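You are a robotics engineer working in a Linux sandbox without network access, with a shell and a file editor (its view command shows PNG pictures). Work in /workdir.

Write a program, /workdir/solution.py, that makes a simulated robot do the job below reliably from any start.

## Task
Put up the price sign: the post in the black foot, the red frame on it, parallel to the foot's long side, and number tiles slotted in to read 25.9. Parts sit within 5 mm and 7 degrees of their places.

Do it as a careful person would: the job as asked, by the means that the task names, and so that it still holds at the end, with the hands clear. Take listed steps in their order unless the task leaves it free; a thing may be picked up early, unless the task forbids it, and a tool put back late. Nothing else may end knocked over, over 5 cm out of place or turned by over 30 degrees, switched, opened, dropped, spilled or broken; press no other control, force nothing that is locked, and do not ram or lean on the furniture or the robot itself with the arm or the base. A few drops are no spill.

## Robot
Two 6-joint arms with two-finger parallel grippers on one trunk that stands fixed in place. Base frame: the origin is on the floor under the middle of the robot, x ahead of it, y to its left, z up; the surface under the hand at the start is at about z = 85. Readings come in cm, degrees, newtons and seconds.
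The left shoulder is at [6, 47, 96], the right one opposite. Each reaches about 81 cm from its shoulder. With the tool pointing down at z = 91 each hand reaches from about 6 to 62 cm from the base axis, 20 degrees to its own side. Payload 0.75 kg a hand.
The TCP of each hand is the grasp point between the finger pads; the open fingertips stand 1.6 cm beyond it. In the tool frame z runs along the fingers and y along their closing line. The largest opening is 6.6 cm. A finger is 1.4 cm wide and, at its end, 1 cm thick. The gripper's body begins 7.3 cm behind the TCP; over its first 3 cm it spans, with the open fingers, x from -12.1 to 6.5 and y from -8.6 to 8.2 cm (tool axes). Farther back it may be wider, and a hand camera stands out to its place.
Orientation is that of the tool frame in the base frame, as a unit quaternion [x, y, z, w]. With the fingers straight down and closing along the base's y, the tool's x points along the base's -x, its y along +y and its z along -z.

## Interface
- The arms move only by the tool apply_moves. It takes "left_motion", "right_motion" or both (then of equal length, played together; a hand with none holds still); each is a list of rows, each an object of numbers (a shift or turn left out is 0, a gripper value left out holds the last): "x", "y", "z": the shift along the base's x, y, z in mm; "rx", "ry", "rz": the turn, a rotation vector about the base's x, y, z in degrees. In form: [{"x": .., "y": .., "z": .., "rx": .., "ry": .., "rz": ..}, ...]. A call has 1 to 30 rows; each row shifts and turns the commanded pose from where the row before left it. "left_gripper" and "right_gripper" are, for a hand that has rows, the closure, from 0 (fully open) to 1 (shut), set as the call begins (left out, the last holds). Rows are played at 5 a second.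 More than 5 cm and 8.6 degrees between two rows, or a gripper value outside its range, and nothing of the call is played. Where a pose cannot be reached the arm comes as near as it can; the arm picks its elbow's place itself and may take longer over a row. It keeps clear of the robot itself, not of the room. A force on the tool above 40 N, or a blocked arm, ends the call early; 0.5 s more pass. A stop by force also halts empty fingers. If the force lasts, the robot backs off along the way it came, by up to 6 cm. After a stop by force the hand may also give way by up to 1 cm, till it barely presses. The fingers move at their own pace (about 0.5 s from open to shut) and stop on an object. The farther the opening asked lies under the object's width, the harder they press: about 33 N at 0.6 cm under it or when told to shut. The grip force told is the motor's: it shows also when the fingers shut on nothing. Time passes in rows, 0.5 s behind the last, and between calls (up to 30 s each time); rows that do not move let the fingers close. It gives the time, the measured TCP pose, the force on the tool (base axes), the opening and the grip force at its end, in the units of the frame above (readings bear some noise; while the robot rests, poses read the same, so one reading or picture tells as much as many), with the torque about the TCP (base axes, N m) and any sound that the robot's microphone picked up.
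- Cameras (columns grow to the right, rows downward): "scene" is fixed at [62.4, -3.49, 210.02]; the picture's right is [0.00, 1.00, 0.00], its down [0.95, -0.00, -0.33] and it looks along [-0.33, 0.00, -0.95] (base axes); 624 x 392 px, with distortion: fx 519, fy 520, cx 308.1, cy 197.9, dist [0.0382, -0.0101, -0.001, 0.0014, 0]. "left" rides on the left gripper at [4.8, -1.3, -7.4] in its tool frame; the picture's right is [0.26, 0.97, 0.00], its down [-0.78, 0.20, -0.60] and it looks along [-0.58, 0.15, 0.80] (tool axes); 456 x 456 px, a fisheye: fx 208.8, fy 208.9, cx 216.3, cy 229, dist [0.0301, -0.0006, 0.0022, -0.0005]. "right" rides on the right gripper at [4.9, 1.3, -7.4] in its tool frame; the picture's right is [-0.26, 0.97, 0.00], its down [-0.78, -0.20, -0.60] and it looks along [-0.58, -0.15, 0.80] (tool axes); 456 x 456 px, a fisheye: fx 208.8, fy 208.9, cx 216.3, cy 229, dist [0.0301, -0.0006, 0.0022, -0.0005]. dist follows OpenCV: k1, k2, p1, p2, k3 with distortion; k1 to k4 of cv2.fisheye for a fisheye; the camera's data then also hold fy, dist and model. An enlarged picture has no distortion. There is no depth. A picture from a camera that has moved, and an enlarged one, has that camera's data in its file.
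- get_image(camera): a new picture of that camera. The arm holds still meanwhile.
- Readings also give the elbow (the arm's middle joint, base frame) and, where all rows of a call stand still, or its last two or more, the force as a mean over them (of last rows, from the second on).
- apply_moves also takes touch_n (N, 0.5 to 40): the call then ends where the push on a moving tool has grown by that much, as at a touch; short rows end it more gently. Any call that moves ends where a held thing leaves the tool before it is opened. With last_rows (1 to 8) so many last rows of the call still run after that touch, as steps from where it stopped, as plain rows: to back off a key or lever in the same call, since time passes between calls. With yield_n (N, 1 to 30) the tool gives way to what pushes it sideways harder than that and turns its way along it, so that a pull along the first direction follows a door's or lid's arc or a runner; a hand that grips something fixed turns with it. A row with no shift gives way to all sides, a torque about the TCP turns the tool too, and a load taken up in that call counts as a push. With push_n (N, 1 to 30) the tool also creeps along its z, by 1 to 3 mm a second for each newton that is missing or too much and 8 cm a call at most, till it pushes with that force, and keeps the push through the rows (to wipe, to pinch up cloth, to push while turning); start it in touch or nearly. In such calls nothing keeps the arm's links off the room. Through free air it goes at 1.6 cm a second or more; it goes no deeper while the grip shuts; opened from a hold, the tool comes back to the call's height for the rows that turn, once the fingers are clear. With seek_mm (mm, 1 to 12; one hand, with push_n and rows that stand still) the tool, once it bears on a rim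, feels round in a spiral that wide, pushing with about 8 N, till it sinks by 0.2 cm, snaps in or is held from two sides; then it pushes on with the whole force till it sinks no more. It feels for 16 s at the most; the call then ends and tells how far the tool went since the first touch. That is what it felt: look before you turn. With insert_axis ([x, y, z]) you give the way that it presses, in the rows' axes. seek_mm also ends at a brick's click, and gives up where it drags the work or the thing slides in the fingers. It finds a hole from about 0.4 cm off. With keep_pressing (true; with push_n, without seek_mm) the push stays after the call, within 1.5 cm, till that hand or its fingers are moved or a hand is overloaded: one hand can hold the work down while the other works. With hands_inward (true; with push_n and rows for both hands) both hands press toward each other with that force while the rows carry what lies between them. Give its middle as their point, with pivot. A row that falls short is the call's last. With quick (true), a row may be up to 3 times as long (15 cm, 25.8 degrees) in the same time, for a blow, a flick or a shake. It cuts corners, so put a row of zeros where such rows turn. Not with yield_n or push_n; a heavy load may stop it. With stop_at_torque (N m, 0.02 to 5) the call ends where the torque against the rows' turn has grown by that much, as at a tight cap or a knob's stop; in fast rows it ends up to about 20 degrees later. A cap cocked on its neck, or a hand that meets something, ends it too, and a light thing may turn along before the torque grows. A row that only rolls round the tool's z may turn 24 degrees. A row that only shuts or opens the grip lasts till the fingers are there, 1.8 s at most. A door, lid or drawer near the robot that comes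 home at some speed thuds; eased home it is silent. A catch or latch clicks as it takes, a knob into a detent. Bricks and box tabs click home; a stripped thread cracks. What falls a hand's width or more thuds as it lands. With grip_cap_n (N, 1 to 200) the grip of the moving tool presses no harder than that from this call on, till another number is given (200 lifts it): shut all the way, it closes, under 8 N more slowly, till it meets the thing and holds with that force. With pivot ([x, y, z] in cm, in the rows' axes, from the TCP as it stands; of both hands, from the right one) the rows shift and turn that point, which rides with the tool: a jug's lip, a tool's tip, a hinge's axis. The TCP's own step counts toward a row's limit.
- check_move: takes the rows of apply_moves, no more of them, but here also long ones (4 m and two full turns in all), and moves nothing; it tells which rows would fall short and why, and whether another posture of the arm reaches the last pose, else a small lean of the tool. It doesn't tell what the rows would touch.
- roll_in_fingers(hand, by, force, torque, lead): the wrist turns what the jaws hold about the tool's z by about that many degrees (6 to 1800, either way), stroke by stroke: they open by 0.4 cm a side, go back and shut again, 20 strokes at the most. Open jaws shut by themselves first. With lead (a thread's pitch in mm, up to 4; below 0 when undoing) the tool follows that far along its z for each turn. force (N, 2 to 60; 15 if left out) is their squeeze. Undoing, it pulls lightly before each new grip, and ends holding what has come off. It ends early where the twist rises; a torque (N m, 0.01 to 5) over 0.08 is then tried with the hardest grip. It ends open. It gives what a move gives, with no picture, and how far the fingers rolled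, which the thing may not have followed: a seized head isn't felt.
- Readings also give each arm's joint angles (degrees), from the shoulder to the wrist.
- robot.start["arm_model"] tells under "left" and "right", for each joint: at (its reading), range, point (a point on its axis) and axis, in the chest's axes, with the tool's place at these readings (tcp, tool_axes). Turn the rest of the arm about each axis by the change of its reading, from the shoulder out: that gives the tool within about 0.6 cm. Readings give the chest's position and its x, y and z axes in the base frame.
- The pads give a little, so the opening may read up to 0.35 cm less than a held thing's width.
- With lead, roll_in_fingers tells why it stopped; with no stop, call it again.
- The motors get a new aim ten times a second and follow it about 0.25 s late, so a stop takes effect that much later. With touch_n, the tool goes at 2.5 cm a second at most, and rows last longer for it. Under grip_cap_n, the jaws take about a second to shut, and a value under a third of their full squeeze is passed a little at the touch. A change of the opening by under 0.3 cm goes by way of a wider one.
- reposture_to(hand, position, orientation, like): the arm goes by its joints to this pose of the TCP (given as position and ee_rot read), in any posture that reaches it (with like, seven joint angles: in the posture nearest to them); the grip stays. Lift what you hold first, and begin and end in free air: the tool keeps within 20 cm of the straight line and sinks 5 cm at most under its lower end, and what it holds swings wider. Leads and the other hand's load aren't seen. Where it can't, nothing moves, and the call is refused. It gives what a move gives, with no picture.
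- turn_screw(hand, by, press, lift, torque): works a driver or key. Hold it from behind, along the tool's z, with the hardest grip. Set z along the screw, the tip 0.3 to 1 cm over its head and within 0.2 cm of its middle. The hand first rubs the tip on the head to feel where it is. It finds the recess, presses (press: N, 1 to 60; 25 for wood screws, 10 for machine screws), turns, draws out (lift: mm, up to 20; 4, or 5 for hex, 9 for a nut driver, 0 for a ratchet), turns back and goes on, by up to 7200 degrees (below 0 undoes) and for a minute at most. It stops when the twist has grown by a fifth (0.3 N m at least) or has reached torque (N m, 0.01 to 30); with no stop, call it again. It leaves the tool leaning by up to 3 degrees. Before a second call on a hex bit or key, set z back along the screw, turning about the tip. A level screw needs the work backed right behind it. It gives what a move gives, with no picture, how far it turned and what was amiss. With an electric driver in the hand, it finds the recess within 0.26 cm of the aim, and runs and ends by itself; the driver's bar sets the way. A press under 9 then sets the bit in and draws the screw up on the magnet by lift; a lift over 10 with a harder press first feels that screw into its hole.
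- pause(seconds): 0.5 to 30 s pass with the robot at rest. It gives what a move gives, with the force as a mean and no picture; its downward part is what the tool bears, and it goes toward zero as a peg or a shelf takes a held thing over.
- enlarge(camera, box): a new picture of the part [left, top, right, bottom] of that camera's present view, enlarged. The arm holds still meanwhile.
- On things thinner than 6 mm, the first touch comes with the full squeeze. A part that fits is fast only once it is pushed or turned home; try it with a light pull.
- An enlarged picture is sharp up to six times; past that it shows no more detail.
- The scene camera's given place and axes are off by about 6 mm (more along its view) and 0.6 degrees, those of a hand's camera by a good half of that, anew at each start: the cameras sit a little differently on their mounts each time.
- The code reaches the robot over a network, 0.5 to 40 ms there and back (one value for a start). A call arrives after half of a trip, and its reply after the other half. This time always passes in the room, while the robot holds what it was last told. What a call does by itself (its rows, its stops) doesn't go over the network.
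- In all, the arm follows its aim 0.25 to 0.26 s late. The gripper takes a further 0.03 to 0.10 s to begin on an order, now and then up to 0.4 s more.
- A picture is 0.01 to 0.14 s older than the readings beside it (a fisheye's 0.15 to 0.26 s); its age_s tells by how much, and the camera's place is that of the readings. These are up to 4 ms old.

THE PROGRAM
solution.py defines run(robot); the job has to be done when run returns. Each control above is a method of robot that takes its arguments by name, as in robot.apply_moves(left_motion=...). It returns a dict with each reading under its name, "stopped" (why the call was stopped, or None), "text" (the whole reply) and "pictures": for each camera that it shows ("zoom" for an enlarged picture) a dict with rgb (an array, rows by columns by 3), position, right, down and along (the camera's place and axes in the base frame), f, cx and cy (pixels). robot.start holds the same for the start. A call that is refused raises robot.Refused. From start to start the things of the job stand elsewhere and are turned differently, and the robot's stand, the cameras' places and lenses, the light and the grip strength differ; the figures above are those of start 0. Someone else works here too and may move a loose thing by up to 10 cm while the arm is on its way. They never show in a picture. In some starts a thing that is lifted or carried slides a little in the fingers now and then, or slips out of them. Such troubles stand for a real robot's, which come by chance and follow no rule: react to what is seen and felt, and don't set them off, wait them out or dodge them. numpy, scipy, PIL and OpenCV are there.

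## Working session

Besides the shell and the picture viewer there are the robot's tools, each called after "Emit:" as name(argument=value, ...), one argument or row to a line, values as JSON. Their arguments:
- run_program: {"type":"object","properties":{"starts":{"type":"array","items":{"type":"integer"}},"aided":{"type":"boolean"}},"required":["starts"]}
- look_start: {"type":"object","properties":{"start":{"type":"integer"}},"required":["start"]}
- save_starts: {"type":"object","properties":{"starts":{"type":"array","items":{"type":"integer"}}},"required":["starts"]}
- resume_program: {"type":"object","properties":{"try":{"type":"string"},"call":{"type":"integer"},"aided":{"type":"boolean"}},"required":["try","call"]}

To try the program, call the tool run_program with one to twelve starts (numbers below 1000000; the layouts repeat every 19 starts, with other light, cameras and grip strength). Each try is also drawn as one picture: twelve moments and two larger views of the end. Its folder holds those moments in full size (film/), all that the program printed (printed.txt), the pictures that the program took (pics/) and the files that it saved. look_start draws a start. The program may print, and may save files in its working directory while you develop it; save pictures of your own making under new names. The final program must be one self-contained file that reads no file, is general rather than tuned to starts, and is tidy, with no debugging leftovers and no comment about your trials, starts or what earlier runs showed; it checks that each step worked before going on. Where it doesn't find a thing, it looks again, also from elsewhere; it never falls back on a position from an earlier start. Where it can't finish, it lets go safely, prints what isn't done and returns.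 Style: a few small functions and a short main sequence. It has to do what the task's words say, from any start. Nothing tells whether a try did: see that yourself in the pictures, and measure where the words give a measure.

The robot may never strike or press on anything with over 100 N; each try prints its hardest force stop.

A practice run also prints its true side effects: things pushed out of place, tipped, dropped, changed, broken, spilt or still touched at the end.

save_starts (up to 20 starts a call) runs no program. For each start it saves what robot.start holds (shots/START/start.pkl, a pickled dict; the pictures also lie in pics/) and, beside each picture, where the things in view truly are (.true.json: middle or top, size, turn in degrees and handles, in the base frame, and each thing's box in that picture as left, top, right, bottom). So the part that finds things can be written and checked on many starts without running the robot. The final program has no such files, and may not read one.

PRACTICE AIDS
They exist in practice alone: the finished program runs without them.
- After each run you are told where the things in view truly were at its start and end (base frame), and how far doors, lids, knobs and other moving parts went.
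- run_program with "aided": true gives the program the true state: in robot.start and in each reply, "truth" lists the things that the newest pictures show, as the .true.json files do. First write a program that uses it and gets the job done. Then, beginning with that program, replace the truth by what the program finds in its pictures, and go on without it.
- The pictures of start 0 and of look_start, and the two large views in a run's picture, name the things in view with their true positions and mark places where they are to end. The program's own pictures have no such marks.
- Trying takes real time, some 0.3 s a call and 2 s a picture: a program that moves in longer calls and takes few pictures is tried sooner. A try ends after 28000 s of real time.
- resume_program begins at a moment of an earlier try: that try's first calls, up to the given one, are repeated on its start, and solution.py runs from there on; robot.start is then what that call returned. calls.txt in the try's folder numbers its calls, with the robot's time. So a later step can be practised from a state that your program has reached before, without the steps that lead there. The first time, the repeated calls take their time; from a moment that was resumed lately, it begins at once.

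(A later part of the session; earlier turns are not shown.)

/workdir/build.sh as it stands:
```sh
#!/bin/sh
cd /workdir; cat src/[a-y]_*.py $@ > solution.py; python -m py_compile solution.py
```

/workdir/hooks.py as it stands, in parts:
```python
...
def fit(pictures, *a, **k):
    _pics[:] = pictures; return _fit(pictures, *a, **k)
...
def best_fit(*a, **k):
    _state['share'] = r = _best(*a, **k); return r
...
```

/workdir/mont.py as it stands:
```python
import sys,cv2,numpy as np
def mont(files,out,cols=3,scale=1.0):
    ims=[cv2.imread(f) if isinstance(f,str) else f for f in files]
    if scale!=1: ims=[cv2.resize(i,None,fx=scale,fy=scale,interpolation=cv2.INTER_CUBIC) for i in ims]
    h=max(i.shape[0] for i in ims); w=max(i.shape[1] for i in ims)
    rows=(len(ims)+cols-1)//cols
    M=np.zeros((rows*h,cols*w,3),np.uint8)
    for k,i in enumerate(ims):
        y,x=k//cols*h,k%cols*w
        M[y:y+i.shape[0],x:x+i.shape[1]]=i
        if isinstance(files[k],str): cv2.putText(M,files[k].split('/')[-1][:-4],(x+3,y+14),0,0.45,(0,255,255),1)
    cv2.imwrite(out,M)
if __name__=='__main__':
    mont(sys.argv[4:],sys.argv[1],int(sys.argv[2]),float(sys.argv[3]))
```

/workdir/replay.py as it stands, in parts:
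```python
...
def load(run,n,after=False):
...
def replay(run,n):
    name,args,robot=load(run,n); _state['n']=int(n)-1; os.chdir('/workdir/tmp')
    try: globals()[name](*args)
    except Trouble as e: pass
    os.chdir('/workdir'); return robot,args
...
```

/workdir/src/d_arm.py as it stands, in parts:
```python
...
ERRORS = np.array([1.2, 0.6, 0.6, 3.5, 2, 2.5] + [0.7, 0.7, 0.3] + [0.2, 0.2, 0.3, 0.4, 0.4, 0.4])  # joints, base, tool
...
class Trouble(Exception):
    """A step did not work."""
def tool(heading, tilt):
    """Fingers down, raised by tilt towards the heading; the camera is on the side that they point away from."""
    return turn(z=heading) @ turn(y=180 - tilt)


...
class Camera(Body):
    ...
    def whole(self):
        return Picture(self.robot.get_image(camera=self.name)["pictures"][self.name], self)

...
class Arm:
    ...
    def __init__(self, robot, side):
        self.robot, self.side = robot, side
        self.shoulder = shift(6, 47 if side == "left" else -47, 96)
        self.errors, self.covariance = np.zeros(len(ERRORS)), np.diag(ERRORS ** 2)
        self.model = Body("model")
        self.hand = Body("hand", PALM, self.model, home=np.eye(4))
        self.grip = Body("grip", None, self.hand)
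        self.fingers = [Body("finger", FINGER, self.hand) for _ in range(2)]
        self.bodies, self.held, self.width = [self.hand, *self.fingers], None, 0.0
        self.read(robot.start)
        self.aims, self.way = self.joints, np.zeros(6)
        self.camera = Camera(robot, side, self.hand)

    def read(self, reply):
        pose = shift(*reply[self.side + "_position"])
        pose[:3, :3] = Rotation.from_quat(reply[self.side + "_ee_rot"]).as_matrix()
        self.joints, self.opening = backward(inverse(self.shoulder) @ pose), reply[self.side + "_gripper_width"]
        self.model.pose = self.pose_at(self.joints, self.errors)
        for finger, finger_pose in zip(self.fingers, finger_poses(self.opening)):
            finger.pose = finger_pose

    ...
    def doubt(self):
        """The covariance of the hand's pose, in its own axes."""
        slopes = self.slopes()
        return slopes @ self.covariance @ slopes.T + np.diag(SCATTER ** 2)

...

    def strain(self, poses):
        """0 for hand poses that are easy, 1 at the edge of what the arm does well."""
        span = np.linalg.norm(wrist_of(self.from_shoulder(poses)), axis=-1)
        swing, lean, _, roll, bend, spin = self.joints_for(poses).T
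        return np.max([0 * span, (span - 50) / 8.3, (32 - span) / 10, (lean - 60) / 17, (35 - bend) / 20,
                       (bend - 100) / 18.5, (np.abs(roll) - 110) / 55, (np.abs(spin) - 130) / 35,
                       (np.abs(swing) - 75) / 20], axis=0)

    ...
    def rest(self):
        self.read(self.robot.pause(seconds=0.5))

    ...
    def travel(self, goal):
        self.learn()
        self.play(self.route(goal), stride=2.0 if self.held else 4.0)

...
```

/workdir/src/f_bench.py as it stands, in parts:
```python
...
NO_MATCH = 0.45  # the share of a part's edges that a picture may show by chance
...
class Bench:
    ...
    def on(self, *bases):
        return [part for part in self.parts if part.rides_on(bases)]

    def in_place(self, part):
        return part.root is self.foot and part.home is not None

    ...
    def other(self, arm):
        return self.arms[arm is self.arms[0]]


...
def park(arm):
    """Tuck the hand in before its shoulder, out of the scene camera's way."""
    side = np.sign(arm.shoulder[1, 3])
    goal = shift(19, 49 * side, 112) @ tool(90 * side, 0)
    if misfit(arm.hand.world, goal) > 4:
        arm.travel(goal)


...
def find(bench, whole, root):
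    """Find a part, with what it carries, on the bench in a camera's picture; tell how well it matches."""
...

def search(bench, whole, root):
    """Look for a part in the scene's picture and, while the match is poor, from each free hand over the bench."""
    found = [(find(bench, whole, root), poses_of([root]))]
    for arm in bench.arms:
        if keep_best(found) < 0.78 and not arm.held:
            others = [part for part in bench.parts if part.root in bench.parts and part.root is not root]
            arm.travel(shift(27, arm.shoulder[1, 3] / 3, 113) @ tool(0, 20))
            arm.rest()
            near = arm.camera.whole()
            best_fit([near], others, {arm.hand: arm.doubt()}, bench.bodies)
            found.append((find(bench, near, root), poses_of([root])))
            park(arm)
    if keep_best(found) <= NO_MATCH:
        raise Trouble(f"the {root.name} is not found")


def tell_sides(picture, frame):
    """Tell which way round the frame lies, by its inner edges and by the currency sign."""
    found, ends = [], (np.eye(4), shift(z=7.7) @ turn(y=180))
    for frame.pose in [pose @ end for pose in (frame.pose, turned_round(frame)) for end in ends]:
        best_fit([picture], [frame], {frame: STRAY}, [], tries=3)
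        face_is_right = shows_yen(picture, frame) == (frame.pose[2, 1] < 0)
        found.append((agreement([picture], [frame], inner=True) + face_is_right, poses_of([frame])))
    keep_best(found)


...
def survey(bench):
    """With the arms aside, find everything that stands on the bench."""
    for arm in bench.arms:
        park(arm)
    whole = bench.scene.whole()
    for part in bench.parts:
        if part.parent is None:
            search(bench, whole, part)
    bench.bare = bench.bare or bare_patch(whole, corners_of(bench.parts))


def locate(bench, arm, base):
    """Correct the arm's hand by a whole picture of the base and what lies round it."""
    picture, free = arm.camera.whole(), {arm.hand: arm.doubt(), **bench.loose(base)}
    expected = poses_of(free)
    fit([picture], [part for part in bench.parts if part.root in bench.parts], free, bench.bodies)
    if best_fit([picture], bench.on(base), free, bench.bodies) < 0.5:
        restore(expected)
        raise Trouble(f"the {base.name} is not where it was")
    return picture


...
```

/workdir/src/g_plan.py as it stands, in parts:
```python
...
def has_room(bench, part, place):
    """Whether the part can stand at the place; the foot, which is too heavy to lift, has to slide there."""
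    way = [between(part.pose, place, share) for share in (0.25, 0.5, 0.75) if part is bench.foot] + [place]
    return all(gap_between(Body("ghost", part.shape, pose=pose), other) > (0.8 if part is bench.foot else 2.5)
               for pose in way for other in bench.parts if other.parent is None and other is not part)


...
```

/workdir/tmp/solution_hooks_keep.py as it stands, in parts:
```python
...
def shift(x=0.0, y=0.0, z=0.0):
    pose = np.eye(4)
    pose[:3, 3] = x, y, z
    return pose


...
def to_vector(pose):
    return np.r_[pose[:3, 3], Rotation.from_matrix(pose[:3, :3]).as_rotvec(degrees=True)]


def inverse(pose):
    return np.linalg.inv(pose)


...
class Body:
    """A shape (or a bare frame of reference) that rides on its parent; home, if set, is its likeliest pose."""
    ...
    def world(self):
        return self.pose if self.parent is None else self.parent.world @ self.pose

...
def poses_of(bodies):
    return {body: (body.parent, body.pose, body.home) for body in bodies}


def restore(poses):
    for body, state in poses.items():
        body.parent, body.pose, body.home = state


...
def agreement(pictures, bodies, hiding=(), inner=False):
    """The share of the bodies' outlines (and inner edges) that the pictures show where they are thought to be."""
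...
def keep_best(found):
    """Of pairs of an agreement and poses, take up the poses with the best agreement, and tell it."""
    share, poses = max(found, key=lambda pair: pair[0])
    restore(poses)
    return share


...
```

```bash
cd /workdir && cat src/h_job.py; cat replay.py; cat hooks.py
```

```text
# ---------------------------------------------------------------- the steps

TRIES = 6
NUDGES = 1.3 * np.array([(0, 0), (0, 1), (0, -1), (1, 0), (-1, 0)])


def get_bearings(bench):
    """Let each arm learn its camera's place and its own errors from a first look at the foot."""
    for arm in bench.arms:
        go_and_see(bench, [arm], bench.foot.world[:3, 3], [bearing((bench.foot.world - arm.shoulder)[:3, 3])], [30])
        calibrate(arm)
        look(bench, arm, bench.foot, corners_of([bench.foot], 2))
        park(arm)


def read_tiles(bench):
    """Find the tiles that bear the price's digits; tiles that show none are taken to face the other way."""
    holder = bench.holder
    try:
        arm = go_and_see(bench, bench.arms, apply(holder.world, [1.9, 0, 5]), [yaw_of(holder.world) + 90], [35])
        picture = look(bench, arm, holder, corners_of(bench.tiles, 1))
        scores = np.array([[resemblance(picture, tile, digit) for tile in bench.tiles] for digit in PRICE])
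        if scores.max(axis=1).min() < 0.75 or len(set(scores.argmax(axis=1))) < len(PRICE):
            raise Trouble("the digits cannot be read")
    except Trouble:
        holder.pose = turned_round(holder) if bench.setbacks % 2 else holder.pose
        raise
    bench.digits = [bench.tiles[index] for index in scores.argmax(axis=1)]
    park(arm)


def find_front(bench):
    """Tell the frame's front, which bears the yellow currency sign, from its back."""
    frame = bench.frame
    yaw = yaw_of(frame.world)
    arm = go_and_see(bench, bench.arms, apply(frame.world, [0, 0, 4]), [yaw + 90, yaw - 90], [35, 45])
    for frame.pose in (frame.pose, turned_round(frame)):
        front_seen = apply(inverse(frame.world), arm.camera.world[:3, 3])[1] < 0
        with contextlib.suppress(Trouble):
            if shows_yen(look(bench, arm, frame, corners_of([frame], 1)), frame) == front_seen:
                return park(arm)
    raise Trouble("the frame's front is not made out")


def take_hold(bench, arm, part, grasp):
    """Come down on a part, looking twice on the way, and grip it."""
    park(bench.other(arm))
    arm.width = width_of(part, grasp)
    arm.set_opening(arm.width + 2.2)
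    focus = around((part.world @ grasp)[:3, 3] - [0, 0, 2], 4.5)
    arm.travel(shift(z=4) @ part.world @ grasp @ shift(z=-8))
    look(bench, arm, part.root, focus)
    arm.come_down(shift(z=3.5) @ part.world @ grasp, within=0.5)
    expected = arm.hand.pose
    look(bench, arm, part.root, focus)
    if misfit(arm.hand.pose, expected) > 0.6:
        arm.hand.pose = expected
        raise Trouble(f"the {part.root.name} has moved")
    arm.come_down(shift(z=0.8 * lies(part)) @ part.world @ grasp, rise=3)
    if lies(part):
        arm.sink((arm.hand.world - part.world @ grasp)[2, 3])
    arm.set_opening(0)
    if not arm.grips_well():
        arm.set_opening(arm.width + 2.2)
        raise Trouble(f"the fingers missed the {part.name}")
    arm.grip.pose = arm.grip.home = in_plane(inverse(arm.hand.world) @ part.world @ grasp)
    arm.held, part.parent, part.pose, part.home = part, arm.grip, inverse(grasp), None


def release(arm, seat):
    """Let go of the held part on its seat and draw the fingers off it."""
    part, arm.held = arm.held, None
    arm.set_opening(arm.width + (1.5 if seat.parent else 3))
    seat.take(part)
    if abs(arm.hand.world[2, 1]) > 0.5:
        arm.follow([arm.hand.world @ shift(z=-0.5 * step) for step in range(1, 8)])
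    arm.lift(4.5)


def hand_for(arm, pose):
    """The pose of the hand that brings what it holds to the given pose."""
    return pose @ inverse(arm.held.world) @ arm.hand.world


def press_home(arm, seat):
    """Lower the held part till something stops it; tell how far above the seat it is."""
    return arm.sink((arm.held.world - seat.world)[2, 3])


def line_up(bench, arm, seat):
    """Bring the held part close over its seat, till a look bears out where it is thought to be."""
    for _ in range(3):
        if not arm.grips_well():
            raise Trouble(f"the {arm.held.name} has slipped")
        arm.come_down(hand_for(arm, seat.above(1.2)), rise=2, within=0.25)
        expected = inverse(seat.world) @ arm.held.world
        look_at_load(bench, arm, seat)
        if misfit(inverse(seat.world) @ arm.held.world, expected) < 3 * seat.slack:
            break


def insert(bench, arm, seat):
    """Put the held part into its seat while the other hand's camera watches from the side."""
    arm.travel(hand_for(arm, seat.above(3.5)))
    heading = bearing(arm.hand.world[:3, :3] @ [-0.3, 0, 1])
    go_and_see(bench, [bench.other(arm)], seat.above(1)[:3, 3], [heading + 90, heading - 90], [50, 60, 40])
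    look_at_load(bench, arm, seat)
    for nudge in NUDGES:
        line_up(bench, arm, seat)
        arm.come_down(hand_for(arm, seat.above(0.45) @ shift(*nudge * seat.slack)), rise=2, within=seat.slack)
        if press_home(arm, seat) < 0.4 * seat.depth:
            return release(arm, seat)
        arm.lift((seat.above(2) - arm.held.world)[2, 3])
    raise Trouble(f"the {arm.held.name} does not go in")


def set_down(arm, seat):
    """Lower the held part onto its seat by feel alone."""
    arm.travel(hand_for(arm, seat.above(3)))
    arm.come_down(hand_for(arm, seat.above(1)), within=0.3)
    press_home(arm, seat)
    release(arm, seat)


def drag(arm, seat):
    """Slide the held part over the bench, bearing some of its weight; a second pull makes up for the arm's give."""
    lead = arm.aims - arm.joints
    try:
        for count, height in ((24, 0.4), (6, 0.0)):
            arm.follow([hand_for(arm, shift(z=height) @ between(arm.held.world, seat.world, share))
                        for share in np.linspace(0, 1, count)])
        arm.play([arm.joints + lead])
    finally:
        release(arm, seat)


def is_seated(bench, arm, part):
    """Whether the arm's camera shows the part on its seat; if it stands proud, it keeps the pose that is seen."""
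    try:
        picture = look(bench, arm, part.root, corners_of([part], 1.5))
    except Trouble:
        return False
    seated = agreement([picture], [part], bench.bodies)
    share = best_fit([picture], [part], {part: [0.1, 0.1, 1.5, 1, 0.5, 1]}, bench.bodies, tries=3)
    if (part.pose - part.home)[2, 3] < 0.45 or share < seated + 0.02:
        part.pose = part.home
    return max(seated, share) > 0.72


def deliver(bench, arm, seat):
    """Bring the held part to the seat, and see that it is there."""
    part = arm.held
    if part is bench.foot:
        return drag(arm, seat)
    if seat.parent is None:
        return set_down(arm, seat)
    insert(bench, arm, seat)
    if not (is_seated(bench, bench.other(arm), part) and part.pose is part.home):
        part.parent = NOWHERE
        raise Trouble(f"the {part.name} is not seen in its place")
    park(bench.other(arm))


def transfer(bench, part, seats):
    """Take a part up and bring it to one of the seats."""
    _, arm, grasp, seat = choose_grasp(bench, part, seats)
    bench.errand = seats, Seat(part.parent, part.pose, 1.8 * bool(part.parent), 0.15)
    take_hold(bench, arm, part, grasp)
    if part is not bench.foot:
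        arm.lift(7.5)
    deliver(bench, arm, seat)


def arrange(bench):
    """Move frame and foot on the bench till the arms can build the sign."""
    for _ in range(4):
        moves = plan_sign(bench)
        if not moves:
            return
        for part, place in moves:
            transfer(bench, part, [Seat(None, place)])
            survey(bench)


def add_part(bench):
    """Put the next part into the sign, once the parts stand so that the arms can finish it."""
    if bench.on(bench.frame) == [bench.frame] and rehearse(bench, [], 1.2 * TOO_HARD) == np.inf:
        bench.frame.home = None
    if not bench.in_place(bench.frame):
        arrange(bench)
    if part := next_part(bench):
        transfer(bench, part, seats_of(bench, part))


def track_down(bench, part):
    """Find a lost part: where it was going, where it came from, or anywhere on the bench."""
    seats, source = bench.errand
    try:
        for seat in (seats[0], source):
            if seat.parent:
                seat.take(part)
                yaw = yaw_of(seat.world)
                arm = go_and_see(bench, bench.arms, seat.above(1)[:3, 3], [yaw + 90, yaw - 90], [50, 40])
                seated = is_seated(bench, arm, part)
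                park(arm)
                if seated:
                    part.home = part.home if part.pose is part.home else None
                    return
        if part.shape not in LYING:
            raise Trouble(f"the {part.name} is lost")
        part.parent, part.pose, part.home = None, source.world, None
        search(bench, bench.scene.whole(), part)
    except Trouble:
        part.parent = NOWHERE
        raise


def recover(bench):
    """After a setback: see how things stand, and free the hands, onward if the grasp still suits, else back."""
    for arm in sorted(bench.arms, key=lambda arm: bool(arm.held)):
        arm.rest()
        if arm.held and arm.opening < 0.08:
            arm.held.parent, arm.held = NOWHERE, None
        if arm.held and not arm.grips_well():
            set_down(arm, bench.errand[1])
        if not arm.held:
            arm.set_opening(max(arm.opening, 2))
        park(arm)
    survey(bench)
    for part in bench.on(NOWHERE):
        track_down(bench, part)
    for arm in bench.arms:
        if arm.held:
            seats, source = bench.errand
            grasp = inverse(arm.held.world) @ arm.hand.world
            seats = [seat for seat in seats if bench.setbacks % 3 and seat.parent
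                     and arm.strain(seat.above(2) @ grasp) < 1.1 and fits(bench, arm.held, seat.world, grasp)]
            deliver(bench, arm, min(seats, key=lambda seat: arm.strain(seat.world @ grasp), default=source))


def persist(bench, step):
    """Take a step; if it does not work, recover and take it again."""
    for bench.setbacks in range(TRIES):
        try:
            if bench.setbacks:
                recover(bench)
            return step(bench)
        except Trouble as trouble:
            print("Setback:", trouble)
    raise Trouble("too many setbacks")


def withdraw(bench):
    """Put back what a hand still holds, bring both hands aside, and say what is not done."""
    for arm in bench.arms:
        with contextlib.suppress(Trouble):
            if arm.held:
                set_down(arm, bench.errand[1])
        with contextlib.suppress(Trouble):
            if arm.held:
                press_home(arm, bench.errand[1])
                release(arm, bench.errand[1])
            park(arm)
    placed = [bench.in_place(part) for part in (bench.post, bench.frame, *bench.digits)]
    for name, done in itertools.zip_longest(["post", "frame", *(f"tile {digit}" for digit in PRICE)], placed):
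        if not done:
            print(f"Not done: the {name} is not in its place")


def run(robot):
    bench = Bench(robot)
    try:
        for step in (survey, get_bearings, find_front, read_tiles):
            persist(bench, step)
        while next_part(bench):
            persist(bench, add_part)
    except (Trouble, robot.Refused) as trouble:
        print("Giving up:", trouble)
    finally:
        withdraw(bench)
"""python replay.py RUN N [N...] : re-run saved looks with the present sources; overlay in tmp/a.jpg (after=as the run left it)"""
import sys,os,glob,json
os.chdir('/workdir/tmp')
exec(''.join(open(f).read() for f in sorted(glob.glob('/workdir/src/[a-y]_*.py')))+open('/workdir/hooks.py').read())
os.chdir('/workdir'); _log=sys.stdout
def loadpic(path):
    d=json.load(open(path+'.json')); d['rgb']=cv2.imread(path+'.png')[...,::-1].copy(); return d
def overlay(pic,bodies,hiding=(),scale=1.4,gamma=0.7):
    im=(255*(pic.rgb[...,::-1]/255.)**gamma).astype(np.uint8)
    im=cv2.resize(im,None,fx=scale,fy=scale,interpolation=cv2.INTER_CUBIC)
    e=Edges(pic,list(bodies),hiding); found,st=nearest_peaks(e.evidence(0.6),np.zeros(len(e.owner)),3.0)
    for p,f,s in zip(e.start,found,st):
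        cv2.circle(im,tuple(np.rint(((p+0.5)*scale-0.5)*16).astype(int)),15,(0,255,0) if abs(f)<2.5 and s>0.2 else (255,0,255),-1,cv2.LINE_AA,4)
    return im
class Fake(_Robot):
    def __init__(s,run,replies):
        s.files=sorted((f[:-4] for f in glob.glob(f'/workdir/runs/{run}/pics/*.png') if not os.path.basename(f).startswith('000_')),key=lambda f:int(os.path.basename(f).split('_')[0])); s.replies=list(replies); s.run=run; s.taken=[]
    def __getattr__(s,name):
        def call(**k):
            pic=name in('get_image','enlarge')
            if not s.replies: raise Trouble('no more recorded replies')
            def ok(r):
                if (r[1] is not None)!=pic: return False
                if not pic: return True
                f=s.files[r[1]-1]
                if name=='get_image': return f.endswith(k['camera'])
                return f.endswith('zoom') and np.linalg.norm(np.subtract(json.load(open(f+'.json'))['position'],s.cams[k['camera']].world[:3,3]))<6
            r=next((r for r in s.replies if ok(r)),None)
            if r is None: raise Trouble('no more recorded replies')
            s.replies=[q for q in s.replies if q is not r]
            if not pic: return r[0]
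            d=loadpic(s.files[r[1]-1]); s.taken.append(Picture(d,s.cams[k['camera']]))
            return {**r[0],'pictures':{'zoom' if name=='enlarge' else k['camera']:d}}
        return call
def load(run,n,after=False):
    run=os.path.basename(glob.glob(f'/workdir/runs/{run}*')[0])
    name,before,replies,aft,truth=pickle.load(open(f'/workdir/runs/{run}/s{int(n):03d}.pkl','rb'))
    robot=Fake(run,replies); args=_loads(aft if after else before,robot); _state['truth']=truth
    arms=args[0].arms if hasattr(args[0],'arms') else [args[0]]
    robot.cams={a.side:a.camera for a in arms}
    if hasattr(args[0],'arms'): robot.cams['scene']=args[0].scene
    for k,c in robot.cams.items():
        f=f'/workdir/runs/{run}/pics/000_{k}.png'
        if os.path.exists(f): c.first.rgb=cv2.imread(f)[...,::-1].copy()
    return name,args,robot
def draw(robot,args,path='/workdir/tmp/a.jpg',pick=None,scale=1.4):
    bench=args[0]; bodies=(bench.parts+[f for a in bench.arms for f in a.fingers]) if hasattr(bench,'arms') else bench.fingers
    pics=robot.taken if pick is None else [robot.taken[i] for i in pick]
    ims=[overlay(p,bodies,bench.bodies,scale) for p in pics]
    h=max(i.shape[0] for i in ims); w=max(i.shape[1] for i in ims); ims=[np.pad(i,((0,h-i.shape[0]),(0,w-i.shape[1]),(0,0))) for i in ims]
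    if len(ims)>1 and len(ims)%2: ims.append(0*ims[0])
    cv2.imwrite(path,np.vstack([np.hstack(ims[i:i+2]) for i in range(0,len(ims),2)]))
def replay(run,n):
    name,args,robot=load(run,n); _state['n']=int(n)-1; os.chdir('/workdir/tmp')
    try: globals()[name](*args)
    except Trouble as e: pass
    os.chdir('/workdir'); return robot,args
if __name__=='__main__':
    for n in sys.argv[2:]: robot,args=replay(sys.argv[1],n)
    draw(robot,args)


# ======== development hooks
import pickle, io, time as _time
RESUME = None
DROP = None
BLIND = False
np.set_printoptions(precision=2, suppress=True, linewidth=200, floatmode='fixed')
_log = open('log.txt', 'w')
_state = dict(n=0, truth={}, calls=0, t=0, reply=None, pics=0, replies=[], robot=None)
_SHAPES = dict(NOWHERE=NOWHERE, FOOT=FOOT, POST=POST, FRAME=FRAME, TILE=TILE, HOLDER=HOLDER, FINGER=FINGER, PALM=PALM, Body=Body, Seat=Seat, Camera=Camera, Arm=Arm, Bench=Bench, Picture=Picture)
def _p(*a): print(f"[{_state['calls']} {_state['t']:.0f}s]", *a, file=_log, flush=True)
def _dumps(obj):
    class P(pickle.Pickler):
        def persistent_id(s, o):
            if isinstance(o, _Robot): return 'robot'
            if isinstance(o, np.ndarray) and o.ndim == 3 and o.shape[0] > 100: return ('rgb', o.shape)
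            return next((k for k, v in _SHAPES.items() if v is o), None)
    f = io.BytesIO(); P(f).dump(obj); return f.getvalue()
def _loads(data, robot):
    class U(pickle.Unpickler):
        def persistent_load(s, k): return robot if k == 'robot' else np.zeros(k[1], np.uint8) if k[0] == 'rgb' else _SHAPES[k]
    return U(io.BytesIO(data)).load()
_USUAL = ('left joints allow', 'right joints allow', 't:', 'left_', 'right_', 'chest', 'It is shown', 'Picture', 'picture')
class _Robot:
    def __init__(s, r): s.r = r; s.start = r.start; s.Refused = r.Refused
    def __getattr__(s, name):
        def call(**k):
            reply = getattr(s.r, name)(**k); _state['calls'] += 1; _state['t'] = reply.get('t', _state['t'])
            if 'left_force' in reply: _state['reply'] = reply
            for t in reply.get('truth') or []: _state['truth'][t['name']] = t
            pic = name in ('get_image', 'enlarge'); _state['pics'] += pic
            _state['replies'].append(({k: v for k, v in reply.items() if k not in ('pictures', 'text', 'truth')}, _state['pics'] if pic else None))
            odd = [l for l in reply.get('text', '').split('\n') if l.strip() and not l.startswith(_USUAL)]
            if reply.get('stopped') or (odd and not pic and _state.setdefault('odd', {}).setdefault(odd[0][:12], []).__len__() < 3):
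                _p('TEXT', reply.get('stopped'), [l[:200] for l in odd]); odd and _state.setdefault('odd', {}).setdefault(odd[0][:12], []).append(1)
            return reply
        return call
_NAMES = {'foot': 'sign foot', 'post': 'sign post', 'frame': 'price frame', 'holder': 'tile holder'}
def _tname(bench, b):
    return _NAMES.get(b.name) or 'number %s tile' % ['eight', 'one', 'two', 'five', 'four', 'nine'][bench.tiles.index(b)]
def _true_rel(bench, a, b):
    T = _state['truth']; ta, tb = T.get(_tname(bench, a)), T.get(_tname(bench, b))
    if not ta or not tb: return ''
    mid = lambda x: apply(x.world, [0, 0, x.shape.corners[:, 2].max() / 2])
    d = (np.array(ta['centre']) - tb['centre']) - (mid(a) - mid(b))
    return f"true-est {d @ b.world[:3, :3]} yaw {wrap(ta['yaw'] - tb['yaw'] - yaw_of(a.world) + yaw_of(b.world) + 45) % 90 - 45:.0f} tilts {ta.get('tilt')} {tb.get('tilt')}"
_fit, _pics = fit, []
def fit(pictures, *a, **k):
    _pics[:] = pictures; return _fit(pictures, *a, **k)
def _ag(bodies, bench): return '/'.join('%.0f' % (100 * agreement([p], bodies, bench.bodies)) for p in _pics)
def _watch(name, report):
    inner = globals()[name]
    def outer(*a):
        before, n = _dumps(a), len(_state['replies'])
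        try: return inner(*a)
        finally:
            _state['n'] += 1
            pickle.dump((name, before, _state['replies'][n:], _dumps(a), dict(_state['truth'])), open('s%03d.pkl' % _state['n'], 'wb'))
            _p('s%03d' % _state['n'], *report(*a))
    globals()[name] = outer
_watch('look', lambda bench, arm, base, focus: ('look', arm.side, base.name, to_vector(arm.hand.pose), _ag(bench.on(base), bench)))
_watch('look_at_load', lambda bench, arm, seat: ('load', arm.held.name, 'off', to_vector(inverse(seat.world @ shift(z=seat.depth)) @ arm.held.world), 'grip', to_vector(arm.grip.pose), _ag(bench.on(seat.root), bench), _ag([arm.held], bench), _true_rel(bench, arm.held, seat.parent)))
_best = best_fit
def best_fit(*a, **k):
    _state['share'] = r = _best(*a, **k); return r
_seated = is_seated
def is_seated(bench, w, part):
    r = _seated(bench, w, part); _p('  seated', part.name, r, 'share %.2f' % _state['share'], 'height %.2f' % (part.pose - part.home)[2, 3], _true_rel(bench, part, part.root)); return r
_watch('find', lambda bench, whole, root: ('find', root.name, whole.camera.name, apply(root.world, root.shape.corners.mean(axis=0)), 'x', root.world[:3, 0], 'z', root.world[:3, 2], _ag([root], bench), *[_state['truth'].get(_tname(bench, root), {}).get(k) for k in ('centre', 'yaw', 'tilt')]))
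_find = find
def find(bench, whole, root):
    blind = ['foot', 'frame', 'holder'][int(abs(bench.scene.home[0, 3]) * 100) % 3]
    if BLIND and whole.camera is bench.scene and root.name == blind: return NO_MATCH
    return _find(bench, whole, root)
_deliver = deliver
def deliver(bench, arm, seat):
    part = arm.held
    _state.setdefault('spot', bench.frame.world if bench.frame.parent is None else bench.errand[1].world)
    if DROP and part.name in DROP and not _state.get('dropped' + part.name):
        _state['dropped' + part.name] = True
        rnd = np.random.default_rng(int(abs(arm.robot.start['left_position'][0]) * 1000 + abs(arm.robot.start['right_position'][1]) * 100))
        if part.name == 'frame':
            w = part.world; sign = rnd.choice([-1, 1]); mid = shift(z=4)
            arm.follow([hand_for(arm, shift(z=-3 * s) @ w @ mid @ turn(x=sign * 35 * s) @ inverse(mid)) for s in np.linspace(0, 1, 12)])
        elif 'free' in DROP:
            arm.travel(shift(*(_state['spot'] - part.world)[:2, 3] + [0, 0], 0) @ arm.hand.world)
            w = part.world; sign = rnd.choice([-1, 1]); mid = shift(z=4)
            arm.follow([hand_for(arm, shift(z=-6.5 * s) @ w @ mid @ turn(x=-25 * s) @ inverse(mid)) for s in np.linspace(0, 1, 12)])
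        _p('DROP', part.name); arm.set_opening(4); arm.rest(); arm.set_opening(0)
        raise Trouble('dropped on purpose')
    return _deliver(bench, arm, seat)
_watch('calibrate', lambda arm: ('mount', arm.side, arm.camera.pose[:3, 3], ['%.2f' % agreement([p], arm.fingers) for p in _pics]))
_lift = Arm.lift
def _lifted(s, height, stride=0.5):
    _lift(s, height, stride)
    if height < 0 and s.held: _state.setdefault('steps', []).append((s.held.world, _state['reply'][s.side + '_force'][2]))
Arm.lift = _lifted
_press = press_home
def press_home(arm, seat):
    _state['steps'] = [(arm.held.world, _state['reply'][arm.side + '_force'][2])]
    try: return _press(arm, seat)
    finally: _p('  press', ' '.join('(%.2f %.2f %.2f|%.0f)' % (*(inverse(seat.world) @ w)[:3, 3], f) for w, f in _state['steps']))
_plan = plan_sign
def plan_sign(bench):
    t = _time.process_time(); moves = _plan(bench)
    _p('PLAN', bench.facing, [(p.name, (pl - p.world)[:2, 3].round().tolist(), round(wrap(yaw_of(pl) - yaw_of(p.world)))) for p, pl in moves], '%.0fs' % (_time.process_time() - t)); return moves
_see = go_and_see
def go_and_see(bench, arms, point, headings, tilts):
    arm = _see(bench, arms, point, headings, tilts); w = arm.hand.world
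    _p('  see', arm.side, 'aside %.0f tilt %.0f dist %.0f strain %.2f' % (min(abs(wrap(bearing(w[:3, 1]) - 90 - h)) for h in headings), np.degrees(np.arccos(-w[2, 2])), np.linalg.norm(w[:3, 3] - point), arm.strain(w)))
    return arm
_pick = take_hold
def take_hold(bench, arm, part, g):
    _p('GRASP', part.name, arm.side, 'x %.1f' % apply(g, [0.3, 0, 0.9])[0], 'heading %.0f tilt %.0f' % (bearing(g[:3, :3] @ [-0.3, 0, 1]), np.degrees(np.arccos(-g[2, 2]))), 'lies' * bool(lies(part)), 'strain %.2f' % arm.strain(part.world @ g))
    _pick(bench, arm, part, g); _p('  held', arm.opening, to_vector(arm.grip.pose))
_transfer = transfer
def transfer(bench, *a):
    open('r%03d.pkl' % _state['calls'], 'wb').write(_dumps(bench)); return _transfer(bench, *a)
_down = Arm.come_down
def _come_down(s, goal, *a, **k):
    n = _state['calls']; _down(s, goal, *a, **k)
    if _state['calls'] - n > 4: _p('  down', s.side, 'calls', _state['calls'] - n, (s.hand.world - goal)[:3, 3], '%.2f' % misfit(s.hand.world, goal))
Arm.come_down = _come_down
_init = Trouble.__init__
def _trouble(s, text):
    _init(s, text)
    if 'no hand can' not in text: _p('TROUBLE', text)
Trouble.__init__ = _trouble
_run, _Bench = run, Bench
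def run(robot):
    global Bench
    robot = _Robot(robot)
    if RESUME: Bench = lambda robot: _loads(open(RESUME, 'rb').read(), robot)
    try: _run(robot)
    except Trouble as e: print('TROUBLE', e)
    _p('END cpu %.0f' % _time.process_time())
```

```bash
cd /workdir && python replay.py 042_start160 9 && ls runs/042_start160/pics | head -40; cat runs/042_start160/calls.txt | head -40
```

```text
[0 0s] TROUBLE the foot is not where it was
[0 0s] s009 look right foot [0.00 0.00 0.00 0.00 0.00 0.00] 5
000_left.json
000_left.png
000_right.json
000_right.png
000_scene.json
000_scene.png
004_scene.json
004_scene.png
005_zoom.json
005_zoom.png
009_left.json
009_left.png
010_zoom.json
010_zoom.png
016_right.json
016_right.png
017_zoom.json
017_zoom.png
020_zoom.json
020_zoom.png
021_zoom.json
021_zoom.png
026_left.json
026_left.png
027_zoom.json
027_zoom.png
029_left.json
029_left.png
030_zoom.json
030_zoom.png
036_right.json
036_right.png
037_zoom.json
037_zoom.png
039_right.json
039_right.png
047_scene.json
047_scene.png
048_zoom.json
048_zoom.png
1 4.6 s apply_moves
2 9.7 s apply_moves
3 9.7 s get_image
4 10.8 s enlarge
5 17.8 s apply_moves
6 18.8 s pause
7 18.9 s get_image
8 20.0 s enlarge
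9 26.4 s apply_moves
10 31.6 s apply_moves
11 32.6 s pause
12 32.6 s get_image
13 33.9 s enlarge
14 40.5 s apply_moves
15 41.4 s enlarge
16 43.4 s enlarge
17 46.0 s apply_moves
18 52.7 s apply_moves
19 52.7 s get_image
20 52.7 s enlarge
21 54.0 s pause
22 54.0 s get_image
23 55.4 s enlarge
24 62.2 s apply_moves
25 63.4 s apply_moves
26 70.0 s apply_moves
27 70.1 s get_image
28 70.1 s enlarge
29 71.3 s pause
30 71.3 s get_image
31 72.9 s pause
32 74.0 s apply_moves
33 75.0 s pause
34 76.2 s apply_moves
35 82.8 s apply_moves
36 82.8 s get_image
37 82.8 s enlarge
38 85.5 s enlarge
39 92.0 s apply_moves
40 93.0 s pause
```

View /workdir/tmp/a.jpg

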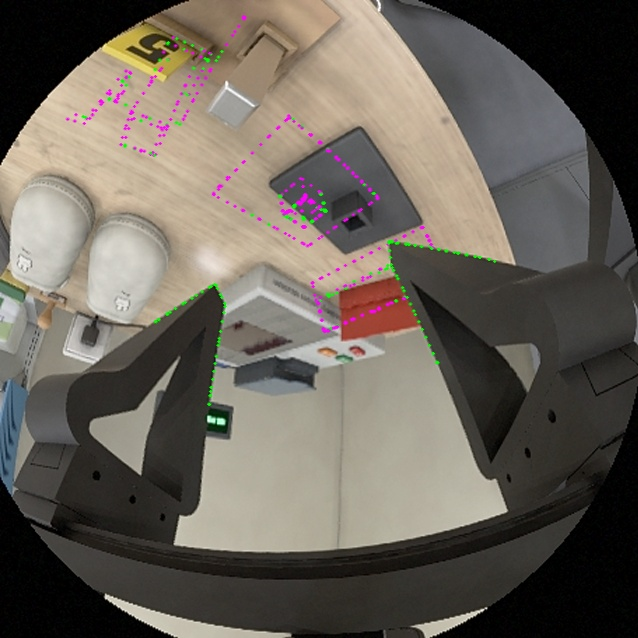

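```bash
cd /workdir && cat > t40.py <<'E'
exec(open('/workdir/replay.py').read().split("if __name__")[0])
for n in (9,17,25,33,41,49):
    name,args,robot=load('042_start160',n)
    bench,arm,base,focus=args
    arm.rest()
    pic=arm.camera.whole()
    parts=[p for p in bench.parts if p.root in bench.parts]
    print('joints',arm.joints,'doubt',np.sqrt(np.diag(arm.doubt())))
    for scale in (1,2,3):
        arm.hand.pose=np.eye(4)
        share=best_fit([pic],parts,{arm.hand:arm.doubt()*scale**2},bench.bodies,tries=8)
        m=to_vector(arm.hand.pose)
        print(n,scale,'%.2f'%share,'%.2f'%agreement([pic],[base],bench.bodies),m,'mahal %.1f'%np.sqrt(m@inverse(arm.doubt())@m))
E
python t40.py
```

```text
joints [52.74 30.37 62.97 -5.56 58.18 -2.26] doubt [0.47 0.59 0.44 0.88 0.96 0.95]
9 1 0.17 0.05 [-0.53 -0.36 -0.12  0.47 -0.91 -0.01] mahal 1.5
9 2 0.25 0.08 [ 2.37 -0.14  1.77  0.54  1.25  2.22] mahal 6.8
9 3 0.72 0.73 [-0.22 -2.39 -0.19  6.37  4.20 -7.87] mahal 12.0
joints [ 48.35  32.70  59.70   2.69  60.99 -19.09] doubt [0.49 0.60 0.46 0.95 1.01 0.95]
17 1 0.22 0.19 [-0.07 -0.06  0.09 -0.01  0.13 -0.12] mahal 0.3
17 2 0.30 0.17 [ 1.97 -1.03  1.40  3.70  3.40 -1.60] mahal 7.1
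17 3 0.56 0.42 [ 1.04 -1.88  1.15  7.06  3.75 -7.80] mahal 11.7
joints [53.03 31.02 62.57 -5.54 57.89 -2.21] doubt [0.47 0.59 0.44 0.88 0.96 0.95]
25 1 0.19 0.24 [ 0.79 -0.37 -0.26  0.14  0.53 -0.26] mahal 2.0
25 2 0.26 0.23 [-0.79 -2.01  1.33  2.64 -0.05 -0.72] mahal 5.7
25 3 0.62 0.84 [ 0.17 -2.63  1.29  6.32  1.65 -8.28] mahal 11.8
joints [ 57.50  31.65  61.67 -14.04  58.78  14.85] doubt [0.46 0.57 0.43 0.84 0.90 0.93]
33 1 0.20 0.22 [-0.88 -0.25 -0.51  0.00 -1.46 -0.97] mahal 2.8
33 2 0.42 0.19 [ 0.32 -2.31  0.11  2.59  0.91  0.32] mahal 5.2
33 3 0.38 0.18 [ 0.05 -2.19 -0.55  3.19  1.50  0.24] mahal 5.9
joints [ 61.23  35.21  56.63 -21.47  63.45  30.03] doubt [0.47 0.54 0.44 0.83 0.85 0.91]
41 1 0.18 0.20 [-0.23 -0.58  0.16  0.94  0.05 -0.78] mahal 1.7
41 2 0.32 0.00 [-1.10 -3.00  0.09  1.70 -0.60 -0.61] mahal 6.0
41 3 0.33 0.05 [-1.00 -3.67  0.46  0.56 -0.41 -0.96] mahal 7.1
joints [52.77 31.13 61.68 -5.60 58.61 -2.26] doubt [0.47 0.59 0.44 0.88 0.96 0.94]
49 1 0.19 0.19 [-0.68 -0.18 -0.23  0.51 -0.65  0.08] mahal 1.7
49 2 0.29 0.17 [ 1.13  0.12  1.39  0.58  3.79 -1.62] mahal 5.3
49 3 0.60 0.83 [ 0.35 -2.55  1.15  6.71  1.61 -8.62] mahal 12.1
```

```bash
cd /workdir && cat > t41.py <<'E'
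exec(open('/workdir/replay.py').read().split("if __name__")[0])
ims=[]
for n in (1,2,3,4):
    name,args,robot=load('042_start160',n)
    bench=args[0]
    for a in bench.arms: print(n,a.side,'hand',to_vector(a.hand.pose),'errors',a.errors[:6])
    print([ (p.name,p.world[:3,3]) for p in bench.parts[:3]])
E
python t41.py; python mont.py tmp/a.jpg 3 1.0 runs/042_start160/pics/004_scene.png runs/042_start160/pics/005_zoom.png runs/042_start160/pics/009_left.png runs/042_start160/pics/010_zoom.png runs/042_start160/pics/016_right.png runs/042_start160/pics/017_zoom.png
```

```text
1 left hand [0.00 0.00 0.00 0.00 0.00 0.00] errors [0.00 0.00 0.00 0.00 0.00 0.00]
1 right hand [0.00 0.00 0.00 0.00 0.00 0.00] errors [0.00 0.00 0.00 0.00 0.00 0.00]
[('foot', array([0.00, 0.00, 0.00])), ('frame', array([0.00, 0.00, 0.00])), ('holder', array([0.00, 0.00, 0.00]))]
2 left hand [0.00 0.00 0.00 0.00 0.00 0.00] errors [0.00 0.00 0.00 0.00 0.00 0.00]
2 right hand [0.00 0.00 0.00 0.00 0.00 0.00] errors [0.00 0.00 0.00 0.00 0.00 0.00]
[('foot', array([44.91,  5.97, 85.00])), ('frame', array([0.00, 0.00, 0.00])), ('holder', array([0.00, 0.00, 0.00]))]
3 left hand [0.00 0.00 0.00 0.00 0.00 0.00] errors [0.00 0.00 0.00 0.00 0.00 0.00]
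3 right hand [ 2.33  1.65 -0.20 -4.52  6.21  0.52] errors [0.00 0.00 0.00 0.00 0.00 0.00]
[('foot', array([44.91,  5.97, 85.00])), ('frame', array([0.00, 0.00, 0.00])), ('holder', array([0.00, 0.00, 0.00]))]
4 left hand [0.00 0.00 0.00 0.00 0.00 0.00] errors [0.00 0.00 0.00 0.00 0.00 0.00]
4 right hand [0.00 0.00 0.00 0.00 0.00 0.00] errors [ 0.25 -0.08 -0.10  7.28 -0.91  0.98]
[('foot', array([44.91,  5.97, 85.00])), ('frame', array([0.00, 0.00, 0.00])), ('holder', array([0.00, 0.00, 0.00]))]
```

View /workdir/tmp/a.jpg

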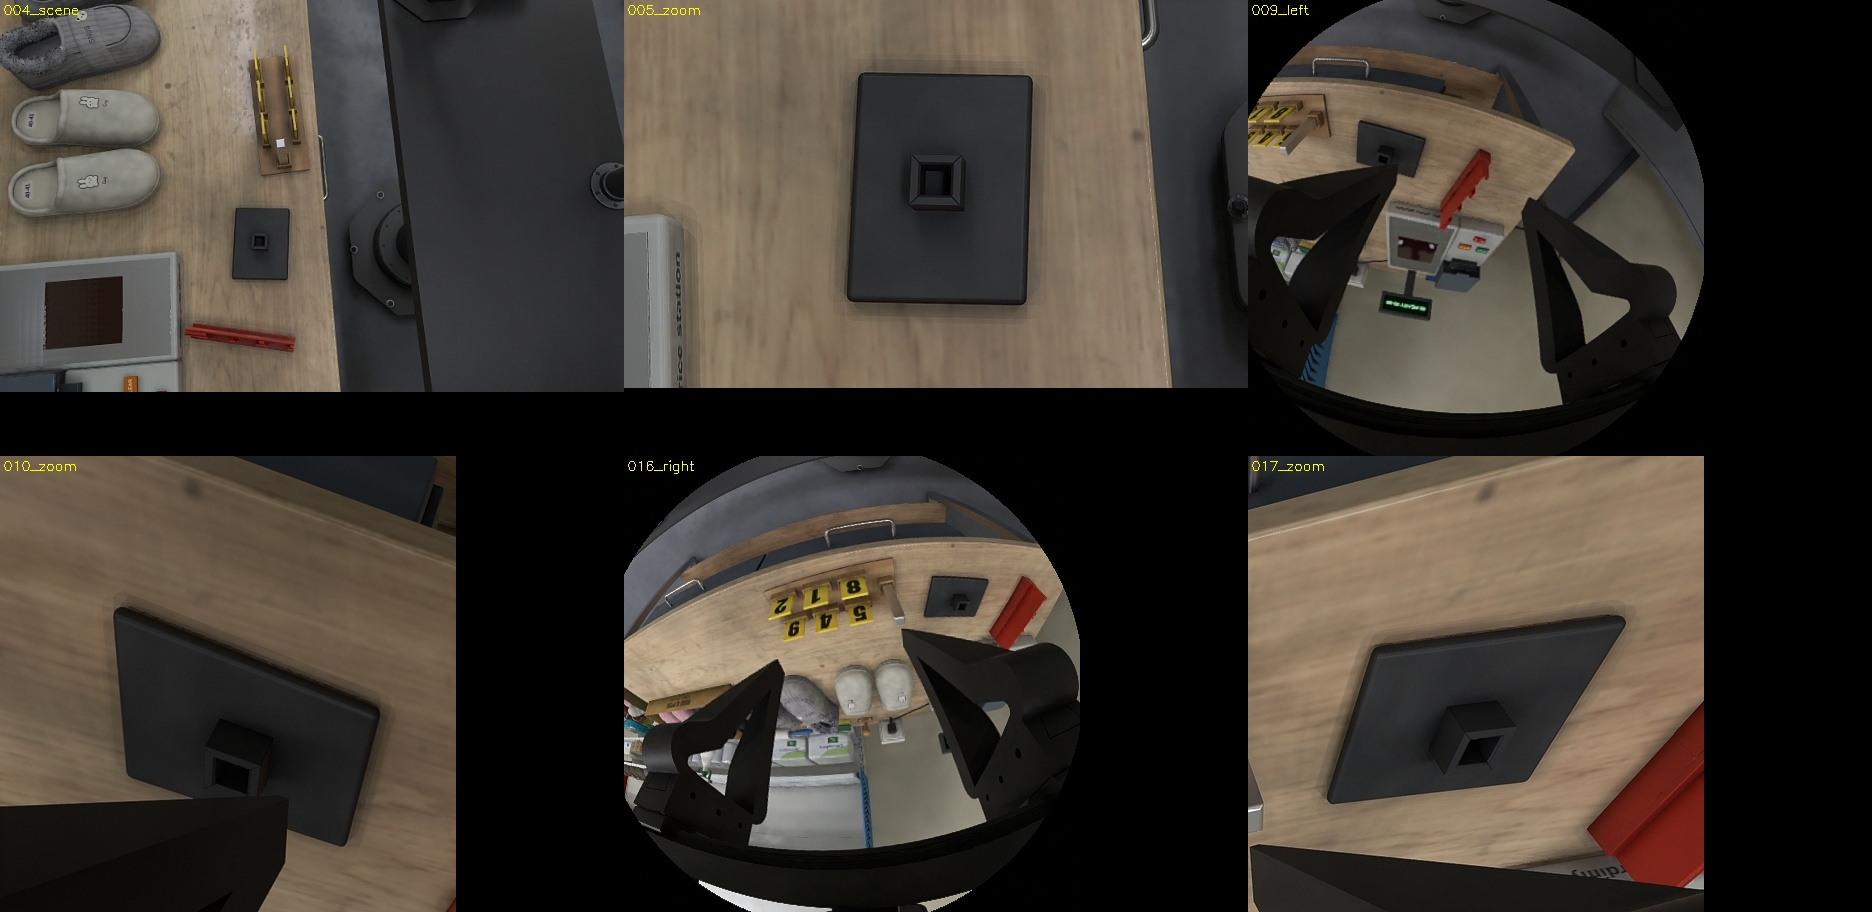

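```bash
cd /workdir && python - <<'E'
import re
p='src/f_bench.py'; s=open(p).read()
old=s[s.index('def search(bench, whole, root):'):s.index('def tell_sides')]
new='''def overview(bench, arm, roots):
    """A picture from a hand over the bench, with the hand placed by the parts that ride on the roots."""
    arm.travel(shift(27, arm.shoulder[1, 3] / 3, 113) @ tool(0, 20))
    arm.rest()
    picture = arm.camera.whole()
    if roots and best_fit([picture], bench.on(*roots), {arm.hand: arm.doubt()}, bench.bodies) < NO_MATCH:
        arm.hand.pose = np.eye(4)
    return picture


def search(bench, whole, roots):
    """Look for parts in the scene's picture and, while a match is poor, from each free hand over the bench."""
    found = {root: [(find(bench, whole, root), poses_of([root]))] for root in roots}
    for arm in bench.arms:
        poor = [root for root in roots if keep_best(found[root]) < 0.78]
        if poor and not arm.held:
            near = overview(bench, arm, [root for root in bench.standing() if root not in poor])
            for root in poor:
                found[root].append((find(bench, near, root), poses_of([root])))
            arm.hand.pose = np.eye(4)
            park(arm)
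    if missing := [root.name for root in roots if keep_best(found[root]) <= NO_MATCH]:
        raise Trouble(f"the {missing[0]} is not found")


'''
s=s.replace(old,new)
s=s.replace('''    for part in bench.parts:
        if part.parent is None:
            search(bench, whole, part)
''','''    search(bench, whole, bench.standing())
''')
s=s.replace('''    def in_place(self, part):''','''    def standing(self):
        """The parts that rest on the bench itself."""
        return [part for part in self.parts if part.parent is None]

    def in_place(self, part):''')
s=s.replace('''    fit([picture], [part for part in bench.parts if part.root in bench.parts], free, bench.bodies)
''','''    fit([picture], bench.on(*bench.standing()), free, bench.bodies)
''')
s=s.replace('''        restore(expected)
        raise Trouble(f"the {base.name} is not where it was")''','''        restore(expected)
        if bench.setbacks > 1:
            arm.forget()
        raise Trouble(f"the {base.name} is not where it was")''')
open(p,'w').write(s)
p='src/h_job.py'; s=open(p).read()
s=s.replace("search(bench, bench.scene.whole(), part)","search(bench, bench.scene.whole(), [part])")
open(p,'w').write(s)
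p='src/g_plan.py'; s=open(p).read()
s=s.replace("for pose in way for other in bench.parts if other.parent is None and other is not part)","for pose in way for other in bench.standing() if other is not part)")
open(p,'w').write(s)
p='src/d_arm.py'; s=open(p).read()
s=s.replace('''        self.errors, self.covariance = np.zeros(len(ERRORS)), np.diag(ERRORS ** 2)
        self.model = Body("model")''','''        self.model = Body("model")''')
s=s.replace('''        self.read(robot.start)
''','''        self.forget()
        self.read(robot.start)
''')
s=s.replace('''    def strain(self, poses):''','''    def forget(self):
        """Take nothing as known about the errors."""
        self.errors, self.covariance, self.hand.pose = np.zeros(len(ERRORS)), np.diag(ERRORS ** 2), np.eye(4)

    def strain(self, poses):''')
open(p,'w').write(s)
E
diff -r old/src8 src; sed -n '/GRASP frame/,/held/p' runs/042_start141/log.txt | head -40
```

```text
diff -r old/src8/d_arm.py src/d_arm.py
99d98
<         self.errors, self.covariance = np.zeros(len(ERRORS)), np.diag(ERRORS ** 2)
104a104
>         self.forget()
144a145,148
> 
>     def forget(self):
>         """Take nothing as known about the errors."""
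>         self.errors, self.covariance, self.hand.pose = np.zeros(len(ERRORS)), np.diag(ERRORS ** 2), np.eye(4)
diff -r old/src8/f_bench.py src/f_bench.py
32a33,36
>     def standing(self):
>         """The parts that rest on the bench itself."""
>         return [part for part in self.parts if part.parent is None]
> 
96,98c100,112
< def search(bench, whole, root):
<     """Look for a part in the scene's picture and, while the match is poor, from each free hand over the bench."""
<     found = [(find(bench, whole, root), poses_of([root]))]
---
> def overview(bench, arm, roots):
>     """A picture from a hand over the bench, with the hand placed by the parts that ride on the roots."""
>     arm.travel(shift(27, arm.shoulder[1, 3] / 3, 113) @ tool(0, 20))
>     arm.rest()
>     picture = arm.camera.whole()
>     if roots and best_fit([picture], bench.on(*roots), {arm.hand: arm.doubt()}, bench.bodies) < NO_MATCH:
>         arm.hand.pose = np.eye(4)
>     return picture
> 
> 
> def search(bench, whole, roots):
>     """Look for parts in the scene's picture and, while a match is poor, from each free hand over the bench."""
>     found = {root: [(find(bench, whole, root), poses_of([root]))] for root in roots}
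100,106c114,119
<         if keep_best(found) < 0.78 and not arm.held:
<             others = [part for part in bench.parts if part.root in bench.parts and part.root is not root]
<             arm.travel(shift(27, arm.shoulder[1, 3] / 3, 113) @ tool(0, 20))
<             arm.rest()
<             near = arm.camera.whole()
<             best_fit([near], others, {arm.hand: arm.doubt()}, bench.bodies)
<             found.append((find(bench, near, root), poses_of([root])))
---
>         poor = [root for root in roots if keep_best(found[root]) < 0.78]
>         if poor and not arm.held:
>             near = overview(bench, arm, [root for root in bench.standing() if root not in poor])
>             for root in poor:
>                 found[root].append((find(bench, near, root), poses_of([root])))
>             arm.hand.pose = np.eye(4)
108,109c121,122
<     if keep_best(found) <= NO_MATCH:
<         raise Trouble(f"the {root.name} is not found")
---
>     if missing := [root.name for root in roots if keep_best(found[root]) <= NO_MATCH]:
>         raise Trouble(f"the {missing[0]} is not found")
132,134c145
<     for part in bench.parts:
<         if part.parent is None:
<             search(bench, whole, part)
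---
>     search(bench, whole, bench.standing())
142c153
<     fit([picture], [part for part in bench.parts if part.root in bench.parts], free, bench.bodies)
---
>     fit([picture], bench.on(*bench.standing()), free, bench.bodies)
144a156,157
>         if bench.setbacks > 1:
>             arm.forget()
diff -r old/src8/g_plan.py src/g_plan.py
112c112
<                for pose in way for other in bench.parts if other.parent is None and other is not part)
---
>                for pose in way for other in bench.standing() if other is not part)
diff -r old/src8/h_job.py src/h_job.py
214c214
<         search(bench, bench.scene.whole(), part)
---
>         search(bench, bench.scene.whole(), [part])
[100 230s] GRASP frame left x 3.7 heading 0 tilt 30  strain 0.95
[108 254s] s020 look left frame [-0.15 -0.18 -0.07 -0.04  0.28  0.12] 95/53
[114 266s] s021 look left frame [-0.88 -0.14  0.33  0.04  0.19  0.02] 94/98
[114 266s] TROUBLE the frame has moved
[123 284s] s022 find foot scene [41.06  3.82 87.08] x [0.09 1.00 0.00] z [0.00 0.00 1.00] 87 [41.6, 3.5, 86.9] 85.0 0
[124 284s] s023 find frame scene [48.04 22.41 90.58] x [-0.98  0.21  0.00] z [0.00 0.00 1.00] 99 [49.4, 21.8, 88.8] 168.0 0
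[125 284s] s024 find holder scene [ 40.31 -18.89  86.36] x [ 0.05 -1.00  0.00] z [0.00 0.00 1.00] 93 [40.8, -18.9, 86.2] -87.0 0
[125 284s] PLAN 180 [] 0s
[125 284s] GRASP frame left x 3.7 heading 0 tilt 30  strain 0.94
[131 302s] s025 look left frame [-0.11 -0.06 -0.06 -0.06  0.35  0.08] 100/62
[137 314s] s026 look left frame [-0.03 -0.06 -0.19 -0.09  0.12  0.00] 88/100
[139 321s]   held 1.1 [ 0.08  0.00  0.04  0.00 -0.20  0.00]
```

```bash
cd /workdir && ./build.sh hooks.py && python -c "import ast;ast.parse(open('solution.py').read())" && cp -r src old/src9
```

```text
(no output)
```

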